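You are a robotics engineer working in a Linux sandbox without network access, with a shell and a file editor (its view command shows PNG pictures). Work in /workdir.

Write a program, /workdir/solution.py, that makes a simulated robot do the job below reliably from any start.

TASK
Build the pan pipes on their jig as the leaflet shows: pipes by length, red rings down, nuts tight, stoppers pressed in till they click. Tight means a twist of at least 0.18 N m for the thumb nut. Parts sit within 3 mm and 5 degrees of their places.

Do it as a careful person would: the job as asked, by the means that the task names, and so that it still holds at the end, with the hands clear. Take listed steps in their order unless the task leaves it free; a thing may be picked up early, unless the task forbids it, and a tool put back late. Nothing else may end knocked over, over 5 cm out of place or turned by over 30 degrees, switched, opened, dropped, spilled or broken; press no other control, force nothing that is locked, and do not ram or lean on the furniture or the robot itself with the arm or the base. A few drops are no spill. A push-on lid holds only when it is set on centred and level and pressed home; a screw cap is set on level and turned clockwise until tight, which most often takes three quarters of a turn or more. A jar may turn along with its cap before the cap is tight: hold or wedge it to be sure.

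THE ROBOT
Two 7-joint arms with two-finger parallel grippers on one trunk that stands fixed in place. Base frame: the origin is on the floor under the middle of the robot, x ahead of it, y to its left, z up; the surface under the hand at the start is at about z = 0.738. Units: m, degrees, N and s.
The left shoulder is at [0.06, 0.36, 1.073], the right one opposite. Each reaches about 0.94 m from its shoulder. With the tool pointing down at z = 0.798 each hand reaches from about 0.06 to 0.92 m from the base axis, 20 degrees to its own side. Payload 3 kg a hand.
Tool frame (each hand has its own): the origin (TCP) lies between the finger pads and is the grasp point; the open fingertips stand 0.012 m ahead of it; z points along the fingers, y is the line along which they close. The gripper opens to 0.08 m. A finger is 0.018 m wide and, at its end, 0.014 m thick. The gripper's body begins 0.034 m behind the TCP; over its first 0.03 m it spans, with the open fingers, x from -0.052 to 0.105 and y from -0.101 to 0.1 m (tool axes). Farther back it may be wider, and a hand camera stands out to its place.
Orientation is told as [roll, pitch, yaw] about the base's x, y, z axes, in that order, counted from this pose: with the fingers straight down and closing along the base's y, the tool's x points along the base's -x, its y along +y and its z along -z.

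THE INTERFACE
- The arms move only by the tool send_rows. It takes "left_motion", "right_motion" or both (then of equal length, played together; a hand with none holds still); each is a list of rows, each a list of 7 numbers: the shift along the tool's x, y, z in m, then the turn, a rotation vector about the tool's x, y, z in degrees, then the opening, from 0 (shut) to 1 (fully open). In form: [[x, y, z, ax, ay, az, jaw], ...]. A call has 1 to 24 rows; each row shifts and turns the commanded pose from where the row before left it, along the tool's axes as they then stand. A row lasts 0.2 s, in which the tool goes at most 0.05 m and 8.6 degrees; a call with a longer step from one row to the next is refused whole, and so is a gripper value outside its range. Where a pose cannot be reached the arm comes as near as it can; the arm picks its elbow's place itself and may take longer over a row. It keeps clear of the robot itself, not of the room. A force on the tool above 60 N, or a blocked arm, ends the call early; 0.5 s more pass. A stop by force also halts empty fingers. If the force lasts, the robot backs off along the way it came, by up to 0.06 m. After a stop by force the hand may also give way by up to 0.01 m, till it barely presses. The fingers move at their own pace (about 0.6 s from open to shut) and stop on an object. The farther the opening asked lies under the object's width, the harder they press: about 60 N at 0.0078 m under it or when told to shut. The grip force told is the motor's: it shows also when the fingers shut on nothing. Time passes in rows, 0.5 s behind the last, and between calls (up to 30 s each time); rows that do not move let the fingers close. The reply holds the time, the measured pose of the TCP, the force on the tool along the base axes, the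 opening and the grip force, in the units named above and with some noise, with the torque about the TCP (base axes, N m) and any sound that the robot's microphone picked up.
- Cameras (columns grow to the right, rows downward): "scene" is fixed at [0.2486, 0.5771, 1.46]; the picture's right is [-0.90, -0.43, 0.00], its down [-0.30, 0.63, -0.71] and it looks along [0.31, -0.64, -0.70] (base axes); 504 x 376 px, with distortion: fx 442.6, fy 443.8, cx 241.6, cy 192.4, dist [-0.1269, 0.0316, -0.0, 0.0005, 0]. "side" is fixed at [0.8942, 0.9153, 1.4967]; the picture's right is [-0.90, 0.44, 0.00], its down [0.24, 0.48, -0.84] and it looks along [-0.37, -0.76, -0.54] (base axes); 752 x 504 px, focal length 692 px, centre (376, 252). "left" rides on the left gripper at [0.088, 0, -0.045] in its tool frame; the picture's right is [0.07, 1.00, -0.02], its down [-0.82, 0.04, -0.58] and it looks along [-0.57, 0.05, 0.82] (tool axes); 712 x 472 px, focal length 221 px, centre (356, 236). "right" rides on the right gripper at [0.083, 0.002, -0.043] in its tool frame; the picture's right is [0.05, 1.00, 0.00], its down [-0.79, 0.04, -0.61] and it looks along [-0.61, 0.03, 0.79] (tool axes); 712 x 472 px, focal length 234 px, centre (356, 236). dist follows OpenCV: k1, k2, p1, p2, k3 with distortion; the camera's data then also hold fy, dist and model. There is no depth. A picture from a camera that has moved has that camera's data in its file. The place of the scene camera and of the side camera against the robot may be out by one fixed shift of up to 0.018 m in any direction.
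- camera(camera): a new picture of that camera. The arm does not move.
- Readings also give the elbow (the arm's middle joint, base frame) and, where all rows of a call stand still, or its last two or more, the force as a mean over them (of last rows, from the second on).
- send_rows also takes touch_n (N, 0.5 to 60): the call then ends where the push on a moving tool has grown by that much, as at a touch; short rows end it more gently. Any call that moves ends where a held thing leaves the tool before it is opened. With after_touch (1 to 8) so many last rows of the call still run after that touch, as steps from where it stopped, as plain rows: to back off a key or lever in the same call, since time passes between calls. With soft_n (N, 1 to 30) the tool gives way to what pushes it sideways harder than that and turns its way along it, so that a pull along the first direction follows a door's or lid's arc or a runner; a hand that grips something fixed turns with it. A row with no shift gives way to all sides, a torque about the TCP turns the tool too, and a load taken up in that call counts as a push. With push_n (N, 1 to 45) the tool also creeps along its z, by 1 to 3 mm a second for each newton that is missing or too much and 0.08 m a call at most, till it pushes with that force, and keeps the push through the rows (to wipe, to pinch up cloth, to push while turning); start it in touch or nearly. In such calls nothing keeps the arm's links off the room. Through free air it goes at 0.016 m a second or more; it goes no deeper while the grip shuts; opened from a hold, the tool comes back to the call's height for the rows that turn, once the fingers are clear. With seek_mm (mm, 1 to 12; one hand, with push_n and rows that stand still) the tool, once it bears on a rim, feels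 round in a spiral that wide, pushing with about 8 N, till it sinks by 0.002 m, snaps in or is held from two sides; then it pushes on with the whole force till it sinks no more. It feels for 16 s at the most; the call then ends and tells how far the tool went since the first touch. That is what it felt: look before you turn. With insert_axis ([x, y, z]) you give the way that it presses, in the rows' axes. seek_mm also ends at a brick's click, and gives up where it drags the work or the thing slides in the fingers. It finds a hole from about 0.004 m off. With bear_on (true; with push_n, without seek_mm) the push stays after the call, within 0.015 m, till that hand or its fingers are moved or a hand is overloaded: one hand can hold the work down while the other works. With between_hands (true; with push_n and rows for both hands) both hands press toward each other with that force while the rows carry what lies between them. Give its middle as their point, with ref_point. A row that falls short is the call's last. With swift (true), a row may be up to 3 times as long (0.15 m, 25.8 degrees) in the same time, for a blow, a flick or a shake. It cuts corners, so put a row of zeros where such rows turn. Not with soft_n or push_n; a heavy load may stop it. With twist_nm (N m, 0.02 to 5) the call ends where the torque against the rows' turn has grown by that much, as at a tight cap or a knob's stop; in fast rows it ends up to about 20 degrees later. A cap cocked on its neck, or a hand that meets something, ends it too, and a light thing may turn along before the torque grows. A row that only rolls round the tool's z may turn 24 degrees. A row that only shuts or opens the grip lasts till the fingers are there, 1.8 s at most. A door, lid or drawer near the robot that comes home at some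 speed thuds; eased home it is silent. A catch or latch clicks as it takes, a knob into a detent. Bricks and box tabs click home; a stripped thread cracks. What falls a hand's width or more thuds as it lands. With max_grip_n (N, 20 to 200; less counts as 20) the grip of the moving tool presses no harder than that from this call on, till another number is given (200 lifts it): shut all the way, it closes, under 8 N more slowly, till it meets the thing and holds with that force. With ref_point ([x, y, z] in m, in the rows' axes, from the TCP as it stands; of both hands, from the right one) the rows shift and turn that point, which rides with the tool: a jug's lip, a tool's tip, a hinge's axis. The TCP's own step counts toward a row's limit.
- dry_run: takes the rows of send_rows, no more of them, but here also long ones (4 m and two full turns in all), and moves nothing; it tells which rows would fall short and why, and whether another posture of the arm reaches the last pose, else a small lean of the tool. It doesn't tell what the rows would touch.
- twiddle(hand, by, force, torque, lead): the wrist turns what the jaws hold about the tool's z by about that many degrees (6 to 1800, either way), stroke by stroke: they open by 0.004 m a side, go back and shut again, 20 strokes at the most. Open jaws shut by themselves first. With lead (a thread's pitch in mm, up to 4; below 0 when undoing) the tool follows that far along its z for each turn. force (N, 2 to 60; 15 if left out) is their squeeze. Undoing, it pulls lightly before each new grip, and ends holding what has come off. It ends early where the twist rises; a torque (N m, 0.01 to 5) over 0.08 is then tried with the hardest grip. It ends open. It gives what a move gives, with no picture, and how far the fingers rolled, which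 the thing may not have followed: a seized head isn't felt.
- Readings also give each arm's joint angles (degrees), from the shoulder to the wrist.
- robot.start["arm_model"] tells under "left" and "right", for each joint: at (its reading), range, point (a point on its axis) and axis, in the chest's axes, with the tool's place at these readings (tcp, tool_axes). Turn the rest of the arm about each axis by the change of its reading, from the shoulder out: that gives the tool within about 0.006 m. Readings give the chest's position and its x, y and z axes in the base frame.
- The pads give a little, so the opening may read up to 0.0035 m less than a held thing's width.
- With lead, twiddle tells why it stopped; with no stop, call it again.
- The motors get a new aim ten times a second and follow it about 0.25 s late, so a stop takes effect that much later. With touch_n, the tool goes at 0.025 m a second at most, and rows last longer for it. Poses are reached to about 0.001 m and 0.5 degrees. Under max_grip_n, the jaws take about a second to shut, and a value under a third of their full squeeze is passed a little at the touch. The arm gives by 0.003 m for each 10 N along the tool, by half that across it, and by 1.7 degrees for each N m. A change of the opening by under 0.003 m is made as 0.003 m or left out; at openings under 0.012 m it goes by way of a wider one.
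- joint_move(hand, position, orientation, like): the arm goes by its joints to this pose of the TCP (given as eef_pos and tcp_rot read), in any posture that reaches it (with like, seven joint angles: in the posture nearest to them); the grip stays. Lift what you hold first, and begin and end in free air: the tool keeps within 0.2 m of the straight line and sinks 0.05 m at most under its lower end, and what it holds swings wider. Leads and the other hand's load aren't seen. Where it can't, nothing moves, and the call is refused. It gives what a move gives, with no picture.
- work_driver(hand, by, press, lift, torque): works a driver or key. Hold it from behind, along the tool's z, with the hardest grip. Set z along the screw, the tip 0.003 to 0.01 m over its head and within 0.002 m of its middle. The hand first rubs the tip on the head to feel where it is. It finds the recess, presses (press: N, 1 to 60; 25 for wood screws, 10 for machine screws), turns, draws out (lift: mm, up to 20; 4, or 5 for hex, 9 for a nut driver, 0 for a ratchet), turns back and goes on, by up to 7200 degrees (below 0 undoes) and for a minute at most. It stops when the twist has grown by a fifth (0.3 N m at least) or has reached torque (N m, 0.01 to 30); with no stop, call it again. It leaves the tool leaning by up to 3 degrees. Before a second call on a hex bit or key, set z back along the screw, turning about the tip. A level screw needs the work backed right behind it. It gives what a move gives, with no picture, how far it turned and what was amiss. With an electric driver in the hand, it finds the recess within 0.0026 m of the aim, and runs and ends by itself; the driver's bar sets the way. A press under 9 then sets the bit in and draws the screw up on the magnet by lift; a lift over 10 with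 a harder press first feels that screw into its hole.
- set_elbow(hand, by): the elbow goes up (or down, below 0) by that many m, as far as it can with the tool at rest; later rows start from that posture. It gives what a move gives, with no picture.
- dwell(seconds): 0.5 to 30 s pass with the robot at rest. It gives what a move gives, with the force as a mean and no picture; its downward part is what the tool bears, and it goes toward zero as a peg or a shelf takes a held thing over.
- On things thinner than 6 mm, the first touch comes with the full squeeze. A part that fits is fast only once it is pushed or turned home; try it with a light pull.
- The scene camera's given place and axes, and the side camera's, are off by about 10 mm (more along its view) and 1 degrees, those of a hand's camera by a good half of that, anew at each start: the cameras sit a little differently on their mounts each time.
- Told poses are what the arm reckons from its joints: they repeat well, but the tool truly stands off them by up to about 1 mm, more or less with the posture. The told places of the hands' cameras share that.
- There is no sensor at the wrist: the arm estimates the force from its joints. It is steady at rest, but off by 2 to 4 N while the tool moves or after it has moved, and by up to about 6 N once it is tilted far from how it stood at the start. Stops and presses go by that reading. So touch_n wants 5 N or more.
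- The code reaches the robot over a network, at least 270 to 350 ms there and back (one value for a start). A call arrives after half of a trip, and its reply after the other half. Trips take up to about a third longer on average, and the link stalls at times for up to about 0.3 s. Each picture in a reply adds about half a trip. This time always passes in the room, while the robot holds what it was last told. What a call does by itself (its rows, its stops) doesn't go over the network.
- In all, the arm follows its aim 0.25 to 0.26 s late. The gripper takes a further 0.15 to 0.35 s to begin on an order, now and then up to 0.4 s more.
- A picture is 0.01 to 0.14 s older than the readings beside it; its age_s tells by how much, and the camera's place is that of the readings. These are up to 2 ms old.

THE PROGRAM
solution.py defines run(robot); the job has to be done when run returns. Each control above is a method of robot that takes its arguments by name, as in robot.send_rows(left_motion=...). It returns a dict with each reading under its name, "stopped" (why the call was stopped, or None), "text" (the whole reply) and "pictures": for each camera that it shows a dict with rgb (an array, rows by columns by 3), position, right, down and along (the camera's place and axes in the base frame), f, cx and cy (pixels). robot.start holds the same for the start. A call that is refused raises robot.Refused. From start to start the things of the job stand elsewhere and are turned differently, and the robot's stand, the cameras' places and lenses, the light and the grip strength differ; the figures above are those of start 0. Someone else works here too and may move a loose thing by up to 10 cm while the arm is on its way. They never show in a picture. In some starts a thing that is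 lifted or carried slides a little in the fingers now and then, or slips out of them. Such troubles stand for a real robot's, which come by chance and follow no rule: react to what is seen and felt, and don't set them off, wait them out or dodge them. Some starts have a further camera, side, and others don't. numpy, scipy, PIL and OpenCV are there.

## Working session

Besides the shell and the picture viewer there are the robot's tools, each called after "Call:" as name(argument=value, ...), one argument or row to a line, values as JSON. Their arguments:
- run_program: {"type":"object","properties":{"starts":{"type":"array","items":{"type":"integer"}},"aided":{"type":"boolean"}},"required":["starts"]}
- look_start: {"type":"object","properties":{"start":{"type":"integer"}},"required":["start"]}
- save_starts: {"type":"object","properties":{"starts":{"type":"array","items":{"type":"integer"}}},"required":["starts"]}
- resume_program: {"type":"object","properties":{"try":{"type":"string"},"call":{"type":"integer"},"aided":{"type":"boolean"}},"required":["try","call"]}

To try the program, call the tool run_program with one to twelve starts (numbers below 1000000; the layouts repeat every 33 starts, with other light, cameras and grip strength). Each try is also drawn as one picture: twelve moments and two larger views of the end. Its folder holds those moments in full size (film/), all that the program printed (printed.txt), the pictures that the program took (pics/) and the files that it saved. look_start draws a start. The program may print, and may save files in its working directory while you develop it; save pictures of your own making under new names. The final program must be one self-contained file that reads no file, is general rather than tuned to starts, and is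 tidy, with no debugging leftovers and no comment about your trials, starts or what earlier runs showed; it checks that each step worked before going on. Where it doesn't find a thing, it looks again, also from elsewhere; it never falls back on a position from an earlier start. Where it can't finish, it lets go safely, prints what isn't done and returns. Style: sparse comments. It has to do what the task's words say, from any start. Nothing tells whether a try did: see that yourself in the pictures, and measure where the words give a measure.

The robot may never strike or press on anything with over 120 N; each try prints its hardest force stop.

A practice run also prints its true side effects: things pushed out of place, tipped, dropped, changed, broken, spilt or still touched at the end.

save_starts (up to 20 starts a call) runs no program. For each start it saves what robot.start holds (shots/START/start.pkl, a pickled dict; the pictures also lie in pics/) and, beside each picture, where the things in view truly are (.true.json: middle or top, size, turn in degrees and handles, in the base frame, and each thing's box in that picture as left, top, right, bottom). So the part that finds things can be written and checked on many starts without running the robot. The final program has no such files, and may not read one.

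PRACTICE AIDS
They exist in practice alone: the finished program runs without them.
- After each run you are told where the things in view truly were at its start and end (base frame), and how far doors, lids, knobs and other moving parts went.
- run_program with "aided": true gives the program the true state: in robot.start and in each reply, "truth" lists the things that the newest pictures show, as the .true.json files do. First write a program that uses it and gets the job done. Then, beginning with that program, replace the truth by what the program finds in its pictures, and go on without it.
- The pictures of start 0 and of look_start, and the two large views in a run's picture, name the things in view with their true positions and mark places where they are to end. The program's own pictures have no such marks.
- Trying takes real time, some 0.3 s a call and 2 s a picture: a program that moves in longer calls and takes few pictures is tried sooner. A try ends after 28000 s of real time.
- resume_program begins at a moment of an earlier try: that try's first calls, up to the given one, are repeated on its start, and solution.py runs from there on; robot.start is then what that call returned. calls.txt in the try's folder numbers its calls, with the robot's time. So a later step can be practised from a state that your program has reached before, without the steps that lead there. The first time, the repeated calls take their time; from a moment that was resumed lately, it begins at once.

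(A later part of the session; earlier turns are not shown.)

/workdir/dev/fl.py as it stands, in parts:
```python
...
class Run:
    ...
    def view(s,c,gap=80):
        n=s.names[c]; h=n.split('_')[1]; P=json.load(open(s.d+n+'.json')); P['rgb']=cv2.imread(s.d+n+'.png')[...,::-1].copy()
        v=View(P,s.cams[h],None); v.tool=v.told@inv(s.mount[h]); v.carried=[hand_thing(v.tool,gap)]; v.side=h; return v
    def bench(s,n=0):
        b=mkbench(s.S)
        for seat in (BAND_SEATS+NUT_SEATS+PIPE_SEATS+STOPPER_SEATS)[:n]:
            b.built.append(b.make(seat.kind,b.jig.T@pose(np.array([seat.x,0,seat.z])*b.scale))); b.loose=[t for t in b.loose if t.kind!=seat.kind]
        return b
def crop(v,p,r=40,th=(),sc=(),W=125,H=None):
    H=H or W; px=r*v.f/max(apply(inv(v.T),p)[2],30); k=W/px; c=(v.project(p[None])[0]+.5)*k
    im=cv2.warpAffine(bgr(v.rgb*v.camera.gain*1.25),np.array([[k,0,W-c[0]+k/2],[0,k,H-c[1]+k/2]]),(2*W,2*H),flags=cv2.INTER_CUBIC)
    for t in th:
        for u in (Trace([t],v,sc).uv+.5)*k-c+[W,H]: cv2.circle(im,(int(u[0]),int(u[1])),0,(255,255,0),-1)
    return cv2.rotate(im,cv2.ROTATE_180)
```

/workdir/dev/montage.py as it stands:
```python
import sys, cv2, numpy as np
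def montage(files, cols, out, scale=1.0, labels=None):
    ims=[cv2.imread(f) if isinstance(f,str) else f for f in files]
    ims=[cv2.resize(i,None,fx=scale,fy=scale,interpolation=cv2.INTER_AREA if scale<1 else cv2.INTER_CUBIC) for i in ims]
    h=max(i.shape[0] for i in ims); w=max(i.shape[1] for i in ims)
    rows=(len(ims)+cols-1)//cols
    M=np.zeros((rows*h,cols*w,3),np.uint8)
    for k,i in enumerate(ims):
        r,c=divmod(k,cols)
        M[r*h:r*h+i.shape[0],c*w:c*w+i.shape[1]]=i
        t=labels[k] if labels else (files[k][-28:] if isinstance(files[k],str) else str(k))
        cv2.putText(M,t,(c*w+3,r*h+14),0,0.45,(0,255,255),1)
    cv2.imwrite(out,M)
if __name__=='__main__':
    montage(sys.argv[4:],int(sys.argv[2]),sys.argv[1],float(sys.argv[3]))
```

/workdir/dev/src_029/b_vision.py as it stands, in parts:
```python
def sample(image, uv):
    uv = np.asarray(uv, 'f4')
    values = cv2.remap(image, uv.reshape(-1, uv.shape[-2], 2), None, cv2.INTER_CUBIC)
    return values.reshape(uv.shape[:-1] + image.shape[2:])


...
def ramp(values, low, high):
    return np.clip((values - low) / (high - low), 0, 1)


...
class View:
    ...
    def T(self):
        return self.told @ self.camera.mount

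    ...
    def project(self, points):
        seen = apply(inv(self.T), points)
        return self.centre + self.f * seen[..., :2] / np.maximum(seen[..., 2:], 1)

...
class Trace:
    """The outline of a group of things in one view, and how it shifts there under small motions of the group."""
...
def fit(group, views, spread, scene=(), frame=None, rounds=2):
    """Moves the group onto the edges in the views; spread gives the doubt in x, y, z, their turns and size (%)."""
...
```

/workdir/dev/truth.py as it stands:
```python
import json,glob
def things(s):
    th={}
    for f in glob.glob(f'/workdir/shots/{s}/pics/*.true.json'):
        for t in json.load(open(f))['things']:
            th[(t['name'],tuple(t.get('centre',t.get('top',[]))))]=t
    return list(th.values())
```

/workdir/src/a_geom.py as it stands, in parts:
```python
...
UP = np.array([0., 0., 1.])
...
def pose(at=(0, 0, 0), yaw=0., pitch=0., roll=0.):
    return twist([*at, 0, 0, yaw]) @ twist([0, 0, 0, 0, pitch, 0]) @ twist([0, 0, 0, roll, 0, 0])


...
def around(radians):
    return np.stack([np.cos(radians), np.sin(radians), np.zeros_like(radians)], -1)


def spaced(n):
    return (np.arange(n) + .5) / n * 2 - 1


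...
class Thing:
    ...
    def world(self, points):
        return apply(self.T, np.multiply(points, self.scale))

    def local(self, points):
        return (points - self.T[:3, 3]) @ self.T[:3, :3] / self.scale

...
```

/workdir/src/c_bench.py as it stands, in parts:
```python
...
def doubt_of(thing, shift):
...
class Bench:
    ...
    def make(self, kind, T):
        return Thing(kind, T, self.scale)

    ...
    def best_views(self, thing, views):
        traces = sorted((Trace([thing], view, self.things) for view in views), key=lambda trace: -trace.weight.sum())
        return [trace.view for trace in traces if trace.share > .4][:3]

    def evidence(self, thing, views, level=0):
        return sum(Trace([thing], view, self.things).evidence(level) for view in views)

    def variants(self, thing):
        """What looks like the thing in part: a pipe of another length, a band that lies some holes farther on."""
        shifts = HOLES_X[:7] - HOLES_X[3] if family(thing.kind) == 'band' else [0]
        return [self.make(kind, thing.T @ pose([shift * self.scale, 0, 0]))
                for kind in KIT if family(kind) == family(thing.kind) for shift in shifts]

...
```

```bash
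cd /workdir; cat src/f_job.py; cat dev/fl.py dev/t76.py dev/t75.py dev/t11.py dev/ed.py
```

```text
# x, z: the place on the jig; lead: how far above it the part meets the work; short: how far above it the part may stop.
Seat = namedtuple('Seat', 'name kind x z lead short')
BAND_SEATS = [Seat('post band', 'post band', 0, POCKET_FLOOR, POCKET_TOP - POCKET_FLOOR, 3.3),
              Seat('plain band', 'plain band', 0, BAND_TOP - BAND_THICK, POST_TOP - COLLAR_TOP, 3.3)]
NUT_SEATS = [Seat(name, 'nut', x, BAND_TOP, POCKET_FLOOR + POST_TOP - BAND_TOP, 8.5)
             for name, x in (('right nut', -POST_X), ('left nut', POST_X))]
PIPE_SEATS = [Seat(kind, kind, x, JIG_TOP, BAND_TOP - JIG_TOP, 9) for kind, x in zip(PIPES, HOLES_X)]
STOPPER_SEATS = [Seat(f'stopper of {kind}', 'stopper', x, JIG_TOP + PIPES[kind] - SHANK, SHANK, 7)
                 for kind, x in zip(PIPES, HOLES_X)]
TIGHT = .18
GRIP_FORCE = {'band': 50, 'nut': 28, 'pipe': 28, 'stopper': 38}
EYE = np.array([85, 0, -44])
# Where a camera looks at first: x toward its own side, y, distance, yaw and pitch.
TOUR = ((20, 0, 260, 0, 30), (20, 0, 240, 0, -5), (20, 0, 240, 50, 5), (20, 0, 210, -50, 30), (0, 0, 220, -100, 0),
        (190, -110, 360, 0, 30), (310, -110, 360, 0, 30), (260, -20, 360, 0, 30))
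# Where a laden hand looks at the seat from: toward the seat, sideways and up.
LOOKOUTS = (0, 55, 60), (0, 50, 100), (0, 25, 70), (0, 55, 5), (0, 0, 35)
BAND_LOOKOUTS = (-70, 80, 0), (-20, 80, 0), (-20, 80, 50)
# Where a part is tried in turn, along and across the camera's view, when it lands on the rim of its seat.
PECKS = (0, 0), (0, 0), (1, 0), (-1, 0), (0, .8), (0, -.8), (2, 0), (-2, 0), (3.2, 0), (-3.2, 0)


def eye_over(point, distance, yaw=0., pitch=30.):
    """The tool pose whose camera looks at the point."""
    return tool(point, yaw, pitch) @ pose(np.multiply([.59, 0, -.81], distance) - EYE)


def viewpoint(arm, goal):
    """The goal; a camera that has to stay short of it looks farther ahead."""
    short = (arm.within_reach(goal) - goal)[:3, 3] @ goal[:3, 0]
    return arm.within_reach(goal @ pose(EYE, pitch=-np.clip(short / 6, 0, 18)) @ pose(-EYE))


def clearance(thing):
    return 38 if thing.kind in PIPES else 26


def aligned(arm, goal, target):
    """The tool pose near the goal that puts the arm's load on the target."""
    turn = heading((inv(target) @ goal @ arm.grasp)[:3, 0])
    return target @ pose(yaw=round(turn / 180) * 180 if family(arm.load.kind) == 'band' else turn) @ inv(arm.grasp)


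class Job:
    def __init__(self, robot):
        self.arms = [Arm(robot, side) for side in ('right', 'left')]
        self.bench = self.planner = self.origin = self.vanished = None
        self.parts = {}

    def find_rings(self, arm):
        for spot in ((600, -120), (560, 60), (500, -260), (680, -200), (450, 0)):
            arm.move(arm.within_reach(tool([*spot, 1110], 0, 30)), rest=2)
            view = arm.look()
            for row in find_rows(*view.discs(pose([580, 0, 755]), (330, 480), (6.2, 0, -1), (12.5, 1, 1)), RINGS_X, 1):
                return Thing('rings', row @ pose(-10 * UP))
        raise Trouble('the work is nowhere to be seen')

    def tour(self, arm, rings):
        """Calibrates the arm's camera on the row of rings and returns the views that show its half of the mat."""
        views, sightings = [], []
        for x, y, distance, yaw, pitch in TOUR:
            goal = viewpoint(arm, eye_over(rings.world([x * arm.sign, y, 0]), distance, yaw * arm.sign, pitch))
            high = rings.T[2, 3] + (190 if views and x < 100 else 280)
            arm.follow(through(arm.aim, *map(arm.within_reach, (at_level(arm.aim, high), at_level(goal, high), goal))), 80, 3)
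            views.append(arm.look())
            if len(views) == 1:
                mat = rings.world(list(itertools.product(range(-200, 201, 10), range(-50, 51, 10), [0])))
                arm.camera.gain = 128 / np.median(sample(views[0].rgb, views[0].project(mat[views[0].shows(mat)])), 0)
                fit([rings], views, (7, 7, 3, 0, 0, 1))
                centre_rings(rings, views)
            if sighting := sight_rings(views[-1], rings, 7):
                sightings.append(sighting)
                error = calibrate(sightings, rings)
        arm.move(shifted(parking(rings, arm), [100, -100 * arm.sign, 0]))
        arm.fold(parking(rings, arm))
        if len(sightings) < 5 or error > 1:
            arm.camera = Camera()
            raise Trouble(f'the {arm.side} camera could not be calibrated')
        return [views[0], views[3], *views[-3:]]

    def locate(self):
        for arm in self.arms:
            arm.move(at_level(arm.aim, 1110))
        self.arms[1].move(tool([420, 420, 1110]))
        rings = self.find_rings(self.arms[0])
        views = [view for arm in self.arms for view in self.tour(arm, rings)]
        centre_rings(rings, views)
        fit([rings], views, (1, 1, 1, 0, 0, .3, .5))
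        self.bench = Bench(rings)
        self.planner = Planner(self.bench, self.arms)
        self.follow_work(views[:2])
        self.bench.search(views)
        self.vanished = rings.middle

    def park(self, arm):
        spot = parking(self.bench.rings, arm)
        if arm.height_over(spot) < -30:
            arm.retreat(self.planner.room(arm).way_to(shifted(spot, [135, -280 * arm.sign, 0]), arm.gap))
        if apart(spot, arm.aim, 8, 5):
            arm.fold(spot)

    def travel(self, arm, goal, opening=None, ignore=()):
        self.park(self.planner.partner(arm))
        if arm.twisted and not arm.load and norm((goal - arm.aim)[:2, 3]) > 30:
            self.park(arm)
        arm.follow(self.planner.room(arm, *ignore).way_to(goal, max(arm.gap, opening or 0)), opening, rest=2)

    def look_at(self, point, distance):
        goal = eye_over(point, distance)
        arm = min(self.arms, key=lambda arm: norm(arm.within_reach(goal) - goal) + norm(arm.aim - goal) / 5)
        self.travel(arm, viewpoint(arm, goal), 80)
        return arm.look()

    def overviews(self, near):
        spots = [(x, -90, 0) for x in (-330, -210, -70, 70, 210, 330)] + [(x, 70, 0) for x in (-280, -100, 100, 280)]
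        spots = self.bench.rings.world(spots) + self.planner.whim * self.planner.random.normal(size=3) * [2, 2, 0]
        for spot in sorted(spots, key=lambda spot: norm(spot - near)):
            with suppress(NoWay):
                yield self.look_at(spot, 350)

    def survey(self, near):
        """Looks over the mat, beginning near that point, until nothing is missing."""
        views, source = [], self.overviews(near)
        while self.bench.missing and (view := next(source, None)):
            views.append(view)
            self.bench.check(view, PIPES)
            self.bench.search(views, hasty=True)
            if len(views) == 4:
                self.bench.search_fallen(views)
        self.bench.search_fallen(views)
        self.bench.search(views)

    def survey_anew(self):
        views = list(self.overviews(self.bench.rings.world([-400, 0, 0])))
        known, self.bench.loose = self.bench.loose, []
        self.bench.search(views)
        self.bench.search_fallen(views)
        for thing in known:
            self.bench.add(thing)

    def observe(self, arm):
        view = arm.look()
        for thing in self.bench.check(view, KIT):
            self.vanished = thing.middle
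        if self.vanished is not None:
            self.bench.search([view], hasty=True)
        return view

    def follow_work(self, views):
        if not (self.bench.follow_work(views) or self.bench.find_work(views[0]) and self.bench.follow_work(views)):
            raise Trouble('the jig is not where it was')

    def follow_load(self, arm):
        """Takes a view and measures in it how the load lies in the fingers: about as it was taken, or slid."""
        view, load, frame = arm.look(), arm.load, pose(arm.T[:3, 3], angles(arm.T)[0])
        if Trace([load], view, self.bench.things).share > .2:
            edge_on = load.kind == 'stopper' or load.kind == 'nut' and angles(arm.T)[1] < -30
            free = (0, 1, 1, 0, 0, 0) if edge_on else (0, 1, 1, 1, 1, 0) if load.kind in PIPES else 1
            roll = 9 if family(load.kind) == 'band' else .3
            spreads = np.multiply([(.6, .4, .6, .3, 1, .3), (3, .4, 4, roll, 6, .3)], free)
            trials = [self.bench.make(load.kind, load.T) for _ in spreads]
            scores = [fit([trial], [view], spread, self.bench.things, frame, 3) for trial, spread in zip(trials, spreads)]
            if max(scores) < .7 * Bench.SURE[family(load.kind)]:
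                raise Trouble(f'the {load.kind} is not held as planned')
            seen = trials[int(scores[1] > 1.1 * scores[0])]
            if load.kind not in PIPES or self.bench.follow_tip(seen, view, frame[:3, 3]):
                load.T, arm.grasp = seen.T, inv(arm.T) @ seen.T
        view.carried.append(self.bench.make(load.kind, load.T))
        return view

    def reach(self, move):
        """Brings the fingers to the thing, unless a closer look calls for a new plan."""
        arm, thing, bench = move.arm, move.thing, self.bench
        planned, views = thing.T @ move.hold, []
        for lift, ignore in ((115, []), (clearance(thing), [thing])):
            self.travel(arm, lifted(thing.T @ move.hold, lift), move.opening, ignore)
            views.append(self.observe(arm))
            if self.vanished is not None or apart(planned, thing.T @ move.hold, 4, 12):
                return False
        fit([thing], views, np.maximum(doubt_of(thing, .7), (0, 0, .7, 0, 0, 0)), bench.things)
        arm.settle(lifted(thing.T @ move.hold, clearance(thing) - 4))
        if arm.descend(thing.T @ move.hold, 2 * (move.rest is not None and not stance(thing))) > 2.5:
            raise Trouble(f'the fingers were stopped on the way to the {thing.kind}')
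        return True

    def take(self, move):
        arm, thing = move.arm, move.thing
        arm.jaws(0, 2, max_grip_n=GRIP_FORCE[family(thing.kind)])
        if abs(arm.gap - move.width + 1) > (3 if move.rest is None or thing.kind in PIPES else 9):
            arm.jaws(move.opening)
            raise Trouble(f'the grip missed the {thing.kind}')
        arm.load, arm.grasp = thing, pose((inv(arm.T) @ thing.T @ move.hold)[:3, 3] * [1, 0, 1]) @ inv(move.hold)
        self.origin = thing.T
        self.bench.loose.remove(thing)
        self.bench.held.append(thing)
        arm.rise(clearance(thing))

    def shove(self, move):
        arm, start = move.arm, at_level(move.arm.aim, move.goal[2, 3])
        self.bench.loose.remove(move.thing)
        self.vanished = move.rest[:3, 3]
        arm.send([start] + between(start, move.goal, 5), touch_n=14)
        arm.move(shifted(arm.aim, 3 * unit((start - move.goal)[:3, 3]) + 3 * UP), 2)
        arm.rise(32)

    def let_go(self, arm, place, among):
        thing, arm.load = arm.load, None
        thing.T = place
        self.bench.held.remove(thing)
        among.append(thing)
        arm.jaws(arm.gap + 6.5, 1)
        arm.rise(32)

    def put_down(self, arm, goal, target, place):
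        """Sets the load down in the target pose, from which it settles in the given place."""
        height = 14 if arm.load.radius < 30 else 32
        for _ in range({'pipe': 2, 'band': 1}.get(family(arm.load.kind), 0) * int(target[2, 2] > .9)):
            self.travel(arm, lifted(goal, height))
            self.follow_load(arm)
            goal = aligned(arm, goal, target)
        self.travel(arm, lifted(goal, height))
        if arm.descend(goal, 3) > height - 10:
            raise Trouble(f'something is in the way under the {arm.load.kind}')
        self.let_go(arm, place, self.bench.loose)

    def host(self, seat):
        if seat.kind == 'stopper':
            return [self.parts[PIPE_SEATS[STOPPER_SEATS.index(seat)]]]
        return [self.parts[BAND_SEATS[0]]] if seat.kind == 'nut' else []

    def target(self, seat):
        jig = self.bench.jig
        at = jig.world([seat.x, 0, seat.z])
        for host in self.host(seat):
            at = host.world([seat.x, 0, seat.z - POCKET_FLOOR] if seat.kind == 'nut' else UP * (host.height - SHANK))
        return pose(at, heading(jig.T[:3, 0]))

    def lookout(self, arm, above):
        """A pose beside the given one from which the load does not hide its seat; a band stays low over the stoppers."""
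        level, room, found = pose(yaw=angles(above)[0]), self.planner.room(arm), [(np.inf, above)]
        offsets, stride = LOOKOUTS, np.inf
        if family(arm.load.kind) == 'band':
            above, offsets, stride = at_level(above, self.bench.mat + 54), BAND_LOOKOUTS, 12
        for rank, (back, side, lift) in enumerate(offsets):
            poses = np.array([shifted(above, apply(level, [back, side * sign, lift])) for sign in (1, -1)])
            if best := self.planner.choose(room, poses, arm.gap, stride):
                found.append((best[0] + 6 * rank, best[1]))
        return cheapest(found)[1]

    def sight(self, arm, goal, seat):
        """Measures the load and its seat from two places, and returns the tool pose that joins them."""
        views = []
        for first in (True, False):
            above = shifted(goal, UP * (seat.lead + 9))
            self.travel(arm, self.lookout(arm, above) if first else above, ignore=[] if first else self.host(seat))
            views.append(self.follow_load(arm))
            if seat.kind != 'stopper':
                self.follow_work(views)
            for host in [] if first else self.host(seat):
                self.bench.follow_top(host, seat.x * (seat.kind == 'nut'), views)
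            goal = aligned(arm, goal, self.target(seat))
        return goal

    def insert(self, arm, goal, seat):
        """Lowers the load and tells whether it has gone into its seat; if not, it is lifted clear again."""
        arm.settle(shifted(goal, UP * (seat.lead + 4)))
        left = arm.descend(goal, 4)
        if seat.kind == 'stopper' and 4 < left < seat.lead:
            left = arm.descend(goal, 6, (14,))
        hole = pose(self.target(seat)[:3, 3] + UP * (seat.lead - BAND_THICK / 2), angles(goal)[0])
        for pitch, roll in (2.2, 0), (-4.4, 0), (2.2, 1.6), (0, -3.2):
            if seat.kind in PIPES and seat.short <= left < seat.lead - 15:  # it stands on the lower band
                arm.rise(3.5)
                arm.move(hole @ pose(pitch=pitch, roll=roll) @ inv(hole) @ arm.aim, 2)
                left = arm.descend(goal, 4)
        if family(seat.kind) == 'band':
            if left > 2:
                arm.rub(3)
                arm.descend(goal, 4)
            self.follow_load(arm)
            left = max(arm.height_over(goal), arm.load.world([[POST_X, 0, 0], [-POST_X, 0, 0]])[:, 2].max()
                       - self.target(seat)[2, 3] - 1)
        if left >= seat.short:
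            arm.rise(goal[2, 3] + seat.lead + 9 - arm.aim[2, 3])
        return left < seat.short

    def build_in(self, move, seat):
        arm, goal = move.arm, move.goal
        try:
            for x, y in PECKS:
                goal = self.sight(arm, goal, seat)
                if apart(goal, move.goal, np.inf, 25):
                    raise Trouble(f'the {seat.kind} has turned in the fingers')
                if self.insert(arm, shifted(goal, apply(pose(yaw=angles(goal)[0]), [x, y, 0])), seat):
                    break
            else:
                raise Trouble(f'the {seat.kind} does not go in')
        except Slip:
            miss = (arm.load.T - self.target(seat))[:3, 3]
            if norm(miss[:2]) > 3:
                raise
            if miss[2] > 24 and seat.kind != 'nut':  # it is set in anew; a nut would catch on its thread
                self.let_go(arm, self.target(seat), self.bench.loose)
                raise
        self.parts[seat] = move.thing
        self.let_go(arm, self.target(seat), self.bench.built)

    def confirm(self, seat, view):
        """A part that is not seen on its seat is looked for; if it turns up elsewhere, its step has failed."""
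        bench, thing = self.bench, self.parts[seat]
        if not bench.is_seated(thing, view):
            bench.built.remove(self.parts.pop(seat))
            self.survey(thing.middle)
            if any(other.kind == thing.kind and norm(other.middle - thing.middle) > 8 for other in bench.loose):
                raise Trouble(f'the {seat.kind} did not stay in its place')
            bench.loose = [other for other in bench.loose if other.kind != thing.kind]
            bench.built.append(thing)
            self.parts[seat] = thing

    def give_up(self, seat):
        """The fingers have found the seat empty, so its part has to be looked for."""
        self.vanished = self.parts[seat].middle
        self.bench.built.remove(self.parts.pop(seat))
        raise Trouble(f'the {seat.kind} did not stay in its place')

    def mount(self, seat):
        """Brings a part to the seat, if need be by way of a rest on the mat, and returns the arm that did it."""
        for _ in range(10):
            if self.vanished is not None or all(thing.kind != seat.kind for thing in self.bench.loose):
                self.survey(self.bench.rings.middle if self.vanished is None else self.vanished)
                self.vanished = None
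            move = self.planner.plan(seat.kind, self.target(seat), *self.host(seat))
            if not move:
                raise Trouble(f'no {seat.kind} is within reach')
            if not self.reach(move):
                self.planner.whim += 1.5
            elif not move.opening:
                self.shove(move)
            else:
                self.take(move)
                if move.rest is None:
                    self.build_in(move, seat)
                    return move.arm
                self.put_down(move.arm, move.goal, move.goal @ inv(move.hold), move.rest)
        raise Trouble(f'the {seat.kind} could not be taken')

    def tighten(self, seat):
        at = self.target(seat)[:3, 3] + 16.5 * UP
        for margin in (3, 0, -3):  # standing pipes are planned for with a wide margin of their own
            arm, (yaw, stroke) = max(((arm, self.planner.sweep(arm, at, margin=margin)) for arm in self.arms),
                                     key=lambda pair: pair[1][1] - norm(pair[0].aim[:3, 3] - at) / 20)
            if stroke >= 60:
                break
        else:
            raise Trouble('there is no room to turn the nut')
        opening, torques = 24.6 * self.bench.scale + 7, [0, 0]
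        self.travel(arm, tool(at + 35 * UP, yaw), opening)
        self.follow_work([arm.look()])
        at = self.target(seat)[:3, 3] + 16.5 * UP
        arm.settle(tool(at + 18 * UP, yaw))
        if arm.descend(tool(at, yaw)) > 3:
            raise Trouble('the fingers do not get round the nut')
        for turned in range(0, 4200, stroke):
            arm.move(tool(at, yaw), rest=0)
            arm.jaws(0, max_grip_n=GRIP_FORCE['nut'])
            if arm.gap < 12:
                self.give_up(seat)
            if abs(arm.gap - 23.5 * self.bench.scale) > 3:
                raise Trouble('the grip missed the nut')
            stopped = arm.roll(stroke, 23.5 if turned + stroke < 1500 else 12, twist_nm=.24)
            arm.jaws(opening)
            arm.roll(20 - (yaw - angles(arm.aim)[0] + 20) % 360, 23.5)
            for _ in range(4 * stopped):  # the torque reading is only good at rest
                torques = sorted([*torques, arm.wrench(8)])
                if torques[-1] > 1.5 * TIGHT or torques[-3] > 1.15 * TIGHT:
                    return arm.rise(35)
        raise Trouble('the nut does not get tight')

    def press(self, seat):
        """Presses the stopper home with the shut fingertips, unless it has clicked already."""
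        if any(arm.snapped for arm in self.arms):
            return
        poses = shifted(self.target(seat) @ ALL_ROUND @ DOWNWARD, UP * (STOPPER_HEIGHT * self.bench.scale + 12.3))
        best = cheapest((*choice, arm) for arm in self.arms
                        if (choice := self.planner.choose(self.planner.room(arm, self.parts[seat]), poses, 0, 100)))
        if not best:
            raise Trouble('the stopper is out of reach')
        _, home, arm = best
        self.travel(arm, shifted(home, 16 * UP), 0)
        arm.settle(shifted(home, 12 * UP))
        arm.descend(home, 2)
        left = arm.push(home[2, 3] - 6) - home[2, 3]
        if left < -6:
            self.give_up(seat)
        if left > 3 and not arm.snapped:
            raise Trouble('the stopper does not go home')

    def fit_part(self, seat):
        if seat not in self.parts:
            for arm in self.arms:
                arm.snapped = False
            arm = self.mount(seat)
            if not self.host(seat):
                self.confirm(seat, arm.look())
        if seat.kind == 'nut':
            self.tighten(seat)
        if seat.kind == 'stopper':
            self.press(seat)

    def recover(self):
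        """Brings both hands clear and empty; what one still holds goes back where it came from."""
        for arm in self.arms:
            load, arm.load = arm.load, None
            arm.send([], rest=4)
            arm.aim = arm.T
            if load and arm.gap < 5:
                self.bench.held.remove(load)
                self.vanished = load.middle
            else:
                arm.load = load
            if not arm.load and arm.opening < 2 < arm.gap:
                arm.jaws(arm.gap + 7)
            if arm.aim[2, 3] < 1060:
                arm.rise(60 if arm.load else 30)
            if arm.load:
                self.put_down(arm, self.origin @ inv(arm.grasp), self.origin, self.origin)
        if self.planner:
            self.withdraw()

    def release(self):
        """Sets what a hand still holds down right under it."""
        for arm in self.arms:
            if arm.load:
                arm.descend(at_level(arm.aim, self.bench.mat))
                self.let_go(arm, arm.load.T, self.bench.loose)

    def withdraw(self):
        for arm in sorted(self.arms, key=lambda arm: arm.aim[2, 3]):
            self.park(arm)

    def steps(self):
        yield 'find the work', self.locate
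        for seat in BAND_SEATS + NUT_SEATS + PIPE_SEATS + STOPPER_SEATS:
            yield f'fit the {seat.name}', partial(self.fit_part, seat)
        yield 'bring the hands clear', self.withdraw

    def attempt(self, name, step, errors):
        """Tries the step until it works; slips come by chance, but other failures call for other choices and a new look."""
        failures, last = 0, None
        for _ in range(18):
            try:
                if self.planner:
                    self.planner.whim = 3. * failures
                if last:
                    self.recover()
                if self.planner and failures % 3 == 2 and not isinstance(last, Slip):
                    self.survey_anew()
                step()
                return True
            except errors as error:
                print(f'{name}: {error}')
                failures, last = failures + (not isinstance(error, Slip)), error
                if failures == 11:
                    break
        return False


def run(robot):
    job, errors = Job(robot), (Trouble, robot.Refused)
    steps = list(job.steps())
    while steps and job.attempt(*steps[0], errors):
        steps.pop(0)
    if steps:
        for step in (job.recover, job.release, job.withdraw) if job.planner else ():
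            with suppress(*errors):
                step()
        print('Not done:', '; '.join(name for name, _ in steps[:-1] or steps))
    else:
        print('The pan pipes are built.')
# loader for runs of the final build
from lib import *
import json
cv2.setNumThreads(1)
class R0: start={f'{h}_{k}':v for h in('left','right') for k,v in(('eef_pos',[.5,0,1]),('tcp_rot',[0,0,0]),('finger_gap',.08))}
Arm.manages=lambda s,p:True
class Run:
    def __init__(s,run):
        s.d=f'/workdir/runs/{run}/pics/'; s.cams={h:Camera() for h in('left','right')}; s.mount={}
        s.names={int(os.path.basename(f).split('_')[0]):os.path.basename(f)[:-5] for f in glob.glob(s.d+'*.json')}; s.names.pop(0); s.calls=sorted(s.names)
        for h in s.cams:
            v=View(dict(json.load(open(s.d+f'000_{h}.json')),rgb=0),s.cams[h],None); M=inv(DOWNWARD)@v.told; M[:3,3]=85,0,-44; s.mount[h]=M
        f=f'/tmp/fl_{run}.pkl'
        if not os.path.exists(f):
            V=[s.view(c) for c in s.calls[:17]]
            rings=Thing('rings',find_rows(*V[0].discs(pose([580,0,755]),(330,480),(6.2,0,-1),(12.5,1,1)),RINGS_X,1)[0]@pose(-10*UP)); U=[]
            for W in (V[1:9],V[9:17]):
                mat=rings.world(list(itertools.product(range(-200,201,10),range(-50,51,10),[0])))
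                W[0].camera.gain=128/np.median(sample(W[0].rgb,W[0].project(mat[W[0].shows(mat)])),0); fit([rings],W[:1],(7,7,3,0,0,1)); centre_rings(rings,W[:1]); S=[]
                for v in W:
                    if g:=sight_rings(v,rings,7): S.append(g); e=calibrate(S,rings)
                print('cal',len(S),round(e,2)); U+=[W[0],W[3],*W[-3:]]
            centre_rings(rings,U); fit([rings],U,(1,1,1,0,0,.3,.5)); b=Bench(rings); b.follow_work(U[:2]); b.search(U); print('missing',b.missing)
            pickle.dump(dict(rings=(rings.T,b.scale),built=[('jig',b.jig.T)],loose=[(t.kind,t.T) for t in b.loose],held=[],cams={h:(c.mount,c.gain) for h,c in s.cams.items()},parts={}),open(f,'wb'))
        s.S=pickle.load(open(f,'rb'))
        for h,c in s.cams.items(): c.mount,c.gain=s.S['cams'][h]
    def view(s,c,gap=80):
        n=s.names[c]; h=n.split('_')[1]; P=json.load(open(s.d+n+'.json')); P['rgb']=cv2.imread(s.d+n+'.png')[...,::-1].copy()
        v=View(P,s.cams[h],None); v.tool=v.told@inv(s.mount[h]); v.carried=[hand_thing(v.tool,gap)]; v.side=h; return v
    def bench(s,n=0):
        b=mkbench(s.S)
        for seat in (BAND_SEATS+NUT_SEATS+PIPE_SEATS+STOPPER_SEATS)[:n]:
            b.built.append(b.make(seat.kind,b.jig.T@pose(np.array([seat.x,0,seat.z])*b.scale))); b.loose=[t for t in b.loose if t.kind!=seat.kind]
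        return b
def crop(v,p,r=40,th=(),sc=(),W=125,H=None):
    H=H or W; px=r*v.f/max(apply(inv(v.T),p)[2],30); k=W/px; c=(v.project(p[None])[0]+.5)*k
    im=cv2.warpAffine(bgr(v.rgb*v.camera.gain*1.25),np.array([[k,0,W-c[0]+k/2],[0,k,H-c[1]+k/2]]),(2*W,2*H),flags=cv2.INTER_CUBIC)
    for t in th:
        for u in (Trace([t],v,sc).uv+.5)*k-c+[W,H]: cv2.circle(im,(int(u[0]),int(u[1])),0,(255,255,0),-1)
    return cv2.rotate(im,cv2.ROTATE_180)
from fl import *
from truth import things as TT
st=25; r=Run(f'029_start{st}'); b=r.bench(); b.loose=[]; V=[r.view(r.calls[n]) for n in (1,4,6,7,8,9,12,14,15,16)]
P=[np.array(x['centre'])*1000 for x in TT(st) if x['name']=='cane pipe']; P.sort(key=lambda p:-p[2]); print([b.rings.local(p).round().astype(int).tolist() for p in P])
for i,v in enumerate(V):
    print(i,[(round(-e),t[0].kind[-1],b.rings.local(t[0].T[:3,3]).round().astype(int).tolist()) for e,t in b.guess_pipes(v,V)])
b=r.bench(); x=[t for t in b.loose if t.kind=='pipe 8']; print(b.rings.local(x[0].middle))
montage([crop(v,P[6],90,x,b.things,150) for v in V[2:5]],4,'m.png')
from fl import *
from truth import things as TT
for st in map(int,sys.argv[1:]):
    r=Run(f'029_start{st}'); b=r.bench(); P=[np.array(x['centre'])*1000 for x in TT(st) if x['name']=='cane pipe']; P.sort(key=lambda p:-p[2])
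    print(st,b.rings.T[:2,3].round(),[(k,round(norm(t.middle-p))) for k,p in zip(PIPES,P) for t in b.loose if t.kind==k and norm(t.middle-p)>3],b.missing,flush=True)
# initial search on recorded tours
from lib import *
from truth import things as TT
cv2.setNumThreads(1)
NM={'cane pipe':'pipe','thumb nut':'nut','pipe stopper':'stopper','post band':'band','plain band':'band'}
def rep(name,st,B,t):
    err={}
    for x in TT(st):
        if x['name'] in NM: err[NM[x['name']]]=max(err.get(NM[x['name']],0),min([round(norm(l.middle-np.array(x['centre'])*1000)) for l in B.loose if family(l.kind)==NM[x['name']]] or [999]))
    print(name,'missing',B.missing,err,'%.0fs'%(time.time()-t),flush=True)
for a in sys.argv[1:]:
    if a.isdigit():
        st=int(a); V,r=load5(st); fit([r],V[2:9],(1,1,1,0,0,.3,.5)); B=Bench(r); U=[V[2],V[7],V[8],V[9],V[15],V[16],V[17]]
    else:
        st=int(a.split('start')[1]); U=[lv(a,n) for n in ((1,4,6,7,8,11,13,14) if a<'010' else (1,4,6,7,8,9,12,14,15,16))]; B=U[0][1]; B.loose=[]; U=[u[0] for u in U]
    t=time.time(); B.search(U); rep(a,st,B,t)
import glob
def sub(old,new,count=1):
    hits=[f for f in glob.glob('/workdir/src/*.py') if old in open(f).read()]
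    assert len(hits)==1 or (count==0 and hits),(len(hits),old)
    for f in hits:
        s=open(f).read(); assert count==0 or s.count(old)==count,(s.count(old),old); open(f,'w').write(s.replace(old,new))
def cut(a,b,new):
    hits=[f for f in glob.glob('/workdir/src/[a-y]*.py') if a in open(f).read()]; assert len(hits)==1,(len(hits),a)
    s=open(hits[0]).read(); i=s.index(a); j=s.index(b,i+1) if b else len(s); open(hits[0],'w').write(s[:i]+new+s[j:])
```

```bash
cd /workdir/dev; export OMP_NUM_THREADS=1; cat lib.py; python3 t76.py; ls /workdir/runs | sed 's/_start.*//' | sort | uniq -c | tr '\n' ' '; ls /tmp/fl_*
```

```text
import glob,pickle,time,sys,os
sys.path.insert(0,'/workdir/dev')
exec('\n\n'.join(open(f).read() for f in sorted(glob.glob('/workdir/src/[a-y]_*.py'))))
from montage import montage
np.set_printoptions(precision=2,suppress=True,linewidth=170)
_FLIP=np.diag([-1.,1,-1,1])
def mkcam(cal=None):
    c=Camera()
    if cal is not None: c.mount=twist(np.r_[cal[:3]*1000,np.degrees(cal[3:6])])
    return c
def loadv(pat,cams):
    V=[]
    for f in sorted(glob.glob('/workdir/runs/'+pat)):
        P=pickle.load(open(f,'rb')); h='left' if '_left_' in f else 'right'; r=P['readings']
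        T=pose(np.array(r[h+'_eef_pos'])*1000,*r[h+'_tcp_rot'][::-1])@_FLIP
        v=View(P,cams[h],hand_thing(T,r[h+'_finger_gap']*1000)); v.side=h; v.name=os.path.basename(f)[:-4]; v.truth=P.get('truth'); V.append(v)
    return V
def bgr(a): return np.ascontiguousarray(np.clip(a,0,255).astype(np.uint8)[...,::-1])
def draw(v,things,scene=(),k=3,m=25,crop=True,size=None):
    g=v.camera.gain if v.camera.gain is not None else 1.2
    uv=np.vstack([Trace([t],v,list(scene)+list(things)).uv for t in things]+[np.zeros((0,2))])
    if size and len(uv): k=float(np.clip(size/(np.ptp(uv,axis=0).max()+14),.3,8)); m=int(7*k)
    im=cv2.resize(bgr(v.rgb*g*1.1),None,fx=k,fy=k,interpolation=cv2.INTER_CUBIC); uv=(uv+.5)*k-.5
    for u in uv: cv2.circle(im,tuple(int(round(x)) for x in u),1 if k>1.5 else 0,(255,255,0),-1)
    if crop and len(uv):
        lo=np.maximum(uv.min(0).astype(int)-m,0); hi=uv.max(0).astype(int)+m; im=im[lo[1]:hi[1],lo[0]:hi[0]]
    elif crop: im=cv2.resize(im,(150,100))
    return cv2.rotate(im,cv2.ROTATE_180)
CAL5=pickle.load(open('/workdir/dev/cal5.pkl','rb')); FR=pickle.load(open('/workdir/dev/frames.pkl','rb'))
STARTS=[1,3,4,7,8,14,17,18,33,36,43,67]
def load5(st):
    cams={h:mkcam(CAL5[st,h]) for h in('left','right')}
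    V=loadv(f'005_start{st}/p*.pkl',cams); c,u,s=FR[st]
    rings=Thing('rings',pose(np.array(c)*1000-[0,0,10.2*s],heading(u)),s)
    for h in cams:
        g=rings.world([(x,y,0) for x in range(-200,201,10) for y in range(-50,51,10)])
        cams[h].gain=128/np.median(np.vstack([sample(v.rgb,v.project(g[v.shows(g)])) for v in V if v.side==h and 'cal' in v.name]),0)
    return V,rings
def load0(pat):
    cams={h:mkcam(np.load(f'/workdir/dev/cal0_{h}.npy')) for h in('left','right')}
    C=loadv('004_start0/p0[01][02]*cal.pkl',cams)
    rings=Thing('rings',pose([603.2,-24.1,747.7],82.78)@pose([0,100,0]),.975)
    for h in cams:
        g=rings.world([(x,y,0) for x in range(-200,201,10) for y in range(-50,51,10)])
        cams[h].gain=128/np.median(np.vstack([sample(v.rgb,v.project(g[v.shows(g)])) for v in C if v.side==h]),0)
    return loadv(pat,cams),rings
def drawm(v,things,scene=(),size=300):
    T=Trace(list(things),v,scene); uv=T.uv
    w=T.weight; T.weight=np.eye(len(uv)); sc=T.match()[0]
    k=float(np.clip(size/(np.ptp(uv,axis=0).max()+10),.3,10)); m=int(5*k)
    lo=np.maximum(uv.min(0).astype(int)-5,0); hi=uv.max(0).astype(int)+6
    im=cv2.resize(bgr(v.rgb*v.camera.gain*1.2)[lo[1]:hi[1],lo[0]:hi[0]],None,fx=k,fy=k,interpolation=cv2.INTER_CUBIC)
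    for u,s in zip((uv-lo+.5)*k-.5,sc): cv2.circle(im,tuple(int(round(x)) for x in u),1,(255,255,0) if s>.5 else (0,255,255) if s>.25 else (255,0,255),-1)
    return cv2.rotate(im,cv2.ROTATE_180)
def mkbench(S):
    b=Bench(Thing('rings',*S['rings'])); b.built,b.loose,b.held=([b.make(*x) for x in S[k]] for k in('built','loose','held')); b.jig=b.built[0]; return b
def lv(run,n,S=None):
    P=pickle.load(open(f'/workdir/runs/{run}/v{n:03d}.pkl','rb')); P['pic']['rgb']=cv2.imdecode(P['pic']['rgb'],1)
    S=S or P['state'] or pickle.load(open(sorted(glob.glob(f'/workdir/runs/{run}/s*.pkl'))[1],'rb'))[1]
    c=Camera(); c.mount,c.gain=S['cams'][P['side']]; v=View(P['pic'],c,hand_thing(P['T'],P['gap'])); v.side=P['side']; v.truth=P['truth']; v.tool=P['T']; v.gap=P['gap']
    return v,mkbench(S)
def full(v,things=(),scene=(),k=1): return draw(v,list(things),scene,k=k,crop=False)
import re
def looks(run,who,step=''):
    out=[];cur=''
    for l in open(f'/workdir/runs/{run}/log.txt'):
        if ' STEP ' in l: cur=l
        m=re.search(r'look v(\d+) \w+ '+who,l)
        if m and step in cur: out.append(int(m[1]))
    return out
def truths(v): return v.truth['things'] if isinstance(v.truth,dict) else v.truth
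def crop(v,p,things=(),scene=(),r=45,k=3):
    c=v.project(np.array(p)[None])[0].astype(int)
    im=cv2.copyMakeBorder(cv2.rotate(full(v,things,scene,k=k),cv2.ROTATE_180),*[r*k]*4,cv2.BORDER_CONSTANT)
    return cv2.rotate(im[c[1]*k:(c[1]+2*r)*k,c[0]*k:(c[0]+2*r)*k],cv2.ROTATE_180)
[[-256, -154, 101], [321, -115, 89], [243, -137, 80], [-261, -64, 66], [-289, -149, 60], [232, -59, 50], [-326, -54, 44], [330, -58, 40]]
0 []
1 []
2 [(54, '4', [-261, -65, 0]), (43, '7', [-326, -55, 0]), (45, '8', [-327, -55, 0]), (49, '5', [-289, -150, 0])]
3 [(54, '4', [-261, -65, 0]), (43, '7', [-326, -55, 0]), (49, '5', [-289, -150, 0])]
4 [(54, '4', [-261, -65, 0]), (43, '7', [-326, -55, 0]), (45, '8', [-327, -55, 0]), (50, '4', [-261, -63, 0]), (49, '5', [-289, -150, 0])]
5 [(43, '7', [-326, -55, 0]), (53, '6', [231, -59, 0])]
6 []
7 [(56, '3', [243, -137, 0]), (64, '2', [322, -115, 0]), (41, '6', [232, -60, 0]), (38, '6', [233, -60, 0]), (25, '8', [330, -57, 0]), (53, '6', [231, -59, 0])]
8 [(57, '3', [243, -137, 0]), (64, '2', [322, -115, 0]), (41, '6', [232, -60, 0]), (39, '6', [232, -60, 0]), (25, '8', [330, -57, 0]), (53, '6', [231, -59, 0])]
9 [(56, '3', [243, -137, 0]), (25, '8', [330, -57, 0]), (53, '6', [231, -59, 0])]
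[-329.93  -55.79   40.42]
      1 002       1 004      12 005       1 006       1 007       1 008       4 009       4 010       4 011       4 012       1 013       6 014       1 015       1 016       1 017       6 018       8 019       4 020       1 021       2 022       6 023       8 024      12 025       6 026       6 027       9 028      11 029 /tmp/fl_029_start20.pkl
/tmp/fl_029_start21.pkl
/tmp/fl_029_start22.pkl
/tmp/fl_029_start23.pkl
/tmp/fl_029_start24.pkl
/tmp/fl_029_start25.pkl
/tmp/fl_029_start26.pkl
/tmp/fl_029_start27.pkl
/tmp/fl_029_start28.pkl
/tmp/fl_029_start29.pkl
/tmp/fl_029_start30.pkl
```

```bash
cd /workdir/dev; export OMP_NUM_THREADS=1; cat > t77.py <<'E'
from fl import *
from truth import things as TT
st=25; r=Run(f'029_start{st}'); b=r.bench(); x=[t for t in b.loose if t.kind=='pipe 8'][0]; b.loose=[]; V=[r.view(r.calls[n]) for n in (1,4,6,7,8,9,12,14,15,16)]
for k in ('pipe 6','pipe 7','pipe 8'):
    p=b.make(k,x.T); print(k,[V.index(v) for v in b.best_views(p,V)],[(i,round(t.share,2),round(t.weight.sum()),round(t.evidence(),1)) for i,v in enumerate(V) if (t:=Trace([p],v,b.things)).share>.05])
    W=[v for v in V if Trace([p],v,b.things).share>.2]
    s=fit([p],W,doubt_of(p,3),b.things); print('  refit',round(s,2),b.rings.local(p.T[:3,3]),[(i,round(t.evidence(),1)) for i,v in enumerate(V) if (t:=Trace([p],v,b.things)).share>.05], round(b.evidence(p,V),1))
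E
python3 t77.py
```

```text
pipe 6 [2, 4, 3] [(0, np.float64(0.4), 33, np.float64(5.7)), (2, np.float64(0.99), 71, np.float64(2.9)), (3, np.float64(1.0), 62, np.float64(-9.2)), (4, np.float64(1.0), 68, np.float64(-2.5)), (5, np.float64(0.8), 60, np.float64(11.2)), (7, np.float64(0.65), 44, np.float64(10.6)), (8, np.float64(0.31), 21, np.float64(2.1)), (9, np.float64(0.61), 41, np.float64(6.1))]
  refit 0.38 [-326.43  -54.68    0.  ] [(0, np.float64(11.5)), (2, np.float64(4.2)), (3, np.float64(-0.9)), (4, np.float64(3.5)), (5, np.float64(14.4)), (7, np.float64(5.7)), (8, np.float64(3.2)), (9, np.float64(12.7))] 54.5
pipe 7 [5, 2, 4] [(0, np.float64(0.43), 35, np.float64(6.4)), (2, np.float64(1.0), 70, np.float64(5.3)), (3, np.float64(1.0), 58, np.float64(-7.7)), (4, np.float64(1.0), 63, np.float64(-1.5)), (5, np.float64(1.0), 74, np.float64(11.7)), (7, np.float64(0.91), 61, np.float64(9.4)), (8, np.float64(0.35), 23, np.float64(3.1)), (9, np.float64(0.68), 45, np.float64(7.7))]
  refit 0.46 [-326.63  -54.72    0.  ] [(0, np.float64(12.6)), (2, np.float64(17.8)), (3, np.float64(7.7)), (4, np.float64(13.4)), (5, np.float64(17.3)), (7, np.float64(6.0)), (8, np.float64(3.2)), (9, np.float64(13.4))] 91.5
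pipe 8 [5, 2, 7] [(0, np.float64(0.47), 38, np.float64(7.9)), (2, np.float64(1.0), 68, np.float64(17.8)), (3, np.float64(1.0), 54, np.float64(-3.5)), (4, np.float64(1.0), 59, np.float64(6.5)), (5, np.float64(1.0), 73, np.float64(17.1)), (7, np.float64(0.91), 61, np.float64(10.8)), (8, np.float64(0.35), 23, np.float64(3.6)), (9, np.float64(0.85), 56, np.float64(9.0))]
  refit 0.46 [-327.19  -54.98    0.  ] [(0, np.float64(12.3)), (2, np.float64(12.9)), (3, np.float64(6.0)), (4, np.float64(12.0)), (5, np.float64(19.6)), (7, np.float64(10.9)), (8, np.float64(4.3)), (9, np.float64(13.9))] 92.0
```

```bash
cd /workdir/dev; export OMP_NUM_THREADS=1; cat >> t77.py <<'E'
ims=[]
for k in ('pipe 7','pipe 8',None):
    p=b.make(k or 'pipe 7',x.T); W=[v for v in V if Trace([p],v,b.things).share>.2]; fit([p],W,doubt_of(p,3),b.things)
    ims+=[crop(V[i],x.world([0,0,70]),45,[p] if k else [],b.things,110) for i in (2,3,4,5,7,9)]
montage(ims,6,'m.png')
E
python3 t77.py >/dev/null
```

```text
(no output)
```

View /workdir/dev/m.png

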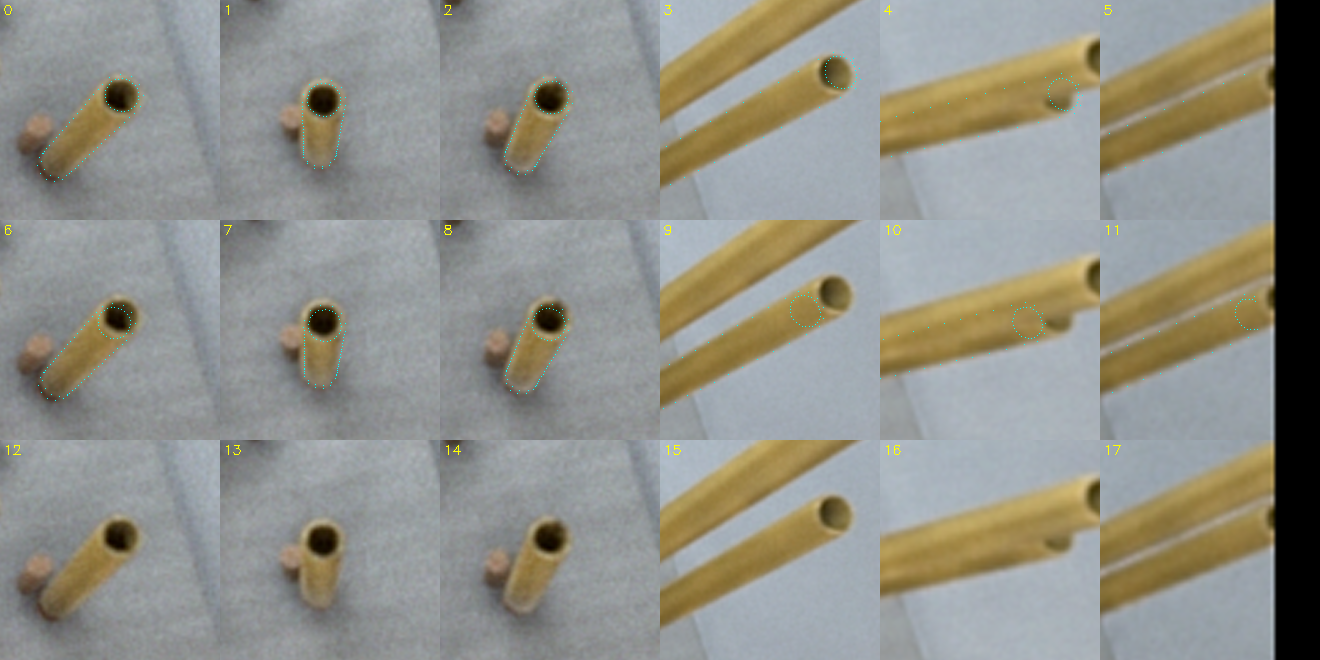

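```bash
cd /workdir/dev; export OMP_NUM_THREADS=1; cat > t78.py <<'E'
from fl import *
from truth import things as TT
def dark(variant,views):
    shifts = np.array(list(itertools.product(range(-6, 7), range(-6, 7), [0])))[:, None] + UP * variant.height
    rings = variant.world([shifts + around(spaced(10) * np.pi) * radius for radius in (4.3, 7.7)])
    return sum(ramp(np.diff(sample(view.features, view.project(rings))[..., 0], axis=0), 0, .2).mean(-1) ** 4 for view in views).max()
if __name__=='__main__':
  for st in range(20,31):
    r=Run(f'029_start{st}'); b=r.bench(); V=[r.view(r.calls[n]) for n in (1,4,6,7,8,9,12,14,15,16)]
    P=[np.array(x['centre'])*1000 for x in TT(st) if x['name']=='cane pipe']; P.sort(key=lambda p:-p[2]); out=[]
    for i,p in enumerate(P):
        t=b.make('pipe 1',pose([p[0],p[1],b.mat])); d=np.array([dark(x,V) for x in b.variants(t)]); out.append((round(float(d[i]),1),round(float(np.delete(d,i).max()),1)))
    print(st,out,flush=True)
E
time python3 t78.py; grep -c "look v" /workdir/runs/028_start16/log.txt; grep -A12 "STEP fit the pipe 1" /workdir/runs/028_start16/log.txt | cut -c1-170
```

```text
20 [(3.0, 1.0), (2.0, 0.3), (3.0, 0.6), (3.0, 2.2), (3.0, 1.1), (4.0, 2.1), (4.0, 2.8), (6.0, 2.8)]
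21 [(3.0, 1.1), (3.0, 1.2), (3.0, 0.7), (3.1, 1.8), (4.4, 1.1), (3.0, 2.6), (3.0, 2.2), (4.0, 2.6)]
22 [(2.0, 0.4), (3.0, 1.2), (3.0, 1.0), (3.0, 1.4), (4.0, 1.5), (4.0, 2.0), (3.0, 2.6), (4.0, 2.7)]
23 [(2.0, 0.2), (2.0, 0.6), (0.2, 0.2), (3.0, 1.4), (3.0, 2.0), (4.0, 2.6), (5.0, 3.0), (4.0, 2.9)]
24 [(2.1, 0.4), (3.0, 0.6), (3.0, 1.2), (3.0, 2.1), (3.0, 1.1), (4.0, 2.0), (4.0, 3.0), (5.0, 2.5)]
25 [(0.4, 0.5), (2.2, 1.2), (3.0, 1.2), (4.4, 2.1), (4.2, 0.6), (4.0, 2.0), (4.1, 3.0), (3.0, 2.8)]
26 [(2.2, 0.5), (3.0, 1.2), (2.0, 1.0), (3.0, 1.7), (3.0, 1.2), (5.2, 2.1), (3.0, 2.6), (6.0, 2.2)]
27 [(2.9, 1.1), (2.0, 0.6), (3.0, 1.0), (3.0, 1.8), (3.0, 1.1), (4.0, 2.1), (3.4, 2.5), (3.0, 2.7)]
28 [(3.0, 1.0), (2.1, 0.5), (2.2, 1.0), (3.0, 0.5), (3.0, 1.0), (3.0, 0.6), (4.0, 2.9), (4.0, 2.9)]
29 [(2.0, 0.4), (1.4, 0.2), (2.1, 1.0), (3.0, 2.1), (4.0, 1.3), (3.0, 1.8), (3.0, 3.0), (3.0, 2.5)]
30 [(0.4, 0.5), (3.0, 0.9), (3.0, 1.0), (3.0, 0.5), (3.0, 2.0), (3.0, 1.7), (3.7, 2.5), (3.0, 2.4)]
138
 637.0 #304 STEP fit the pipe 1 real 862s
 637.0 #304  PLAN 0s ('left', 'pipe 1', 1, 'cost 7', 'at', [298.0, -121.0, 101.0], '[759.3 116.5 927.8 | -7.8 -18.0 0.0]', 'open 28.9', 'build', '[709.6 -96.2 948.8 | -8.
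 643.1 #306    . r 24  [ 522.2 -146.  1100. ] [32.0, -0.1, -0.1] F [0.5, 0.6, -0.2] Tz 0.01 gap 31.7 0.0   
 645.4 #307    . r 7  [ 470.5 -171.8 1099.6] [0.3, 0.1, 0.0] F [-0.1, -1.1, 0.4] Tz 0.15 gap 31.7 0.0   
 647.8 #308    . r 0 {'hand': 'right', 'position': [0.335, -0.45, 1.0998209697011525], 'orientation': [0.0, 0.0, 0.0], 'like': [-18, -50, 0, 156, 0, 75, -18]} [ 334.9 -45
 647.8 #308   fold [ -5. -20.  27. 133.  10.  65.  16.] [-17. -50.  -1. 157.  -1.  73. -17.]
 653.9 #310    . l 24  [ 758.7  115.6 1043.2] [-8.1, -18.1, 0.2] F [-0.7, 0.5, -0.2] Tz -0.04 gap 28.5 0.0   
 655.1 #311    . l 2  [ 758.7  115.8 1043. ] [-8.1, -18.0, 0.2] F [-0.6, 0.6, -0.2] Tz -0.04 gap 28.5 0.1   
 655.1 #312   look v041 left observe
 658.6 #314    . l 8  [758.7 115.7 966.2] [-8.1, -18.0, 0.2] F [2.8, -0.1, 0.3] Tz -0.06 gap 28.5 0.1   
 658.6 #315   look v042 left observe
 661.0 #316    . l 4  [756.6 115.6 963.1] [-8.1, -18.0, 0.2] F [0.0, 1.3, 2.1] Tz -0.12 gap 28.5 0.0   
 662.1 #317    . l 1  [757.1 116.6 960.6] [-8.1, -18.1, 0.2] F [0.7, 0.8, 0.1] Tz 0.01 gap 28.5 0.1   
real	0m3.846s
user	0m3.552s
sys	0m0.231s
```

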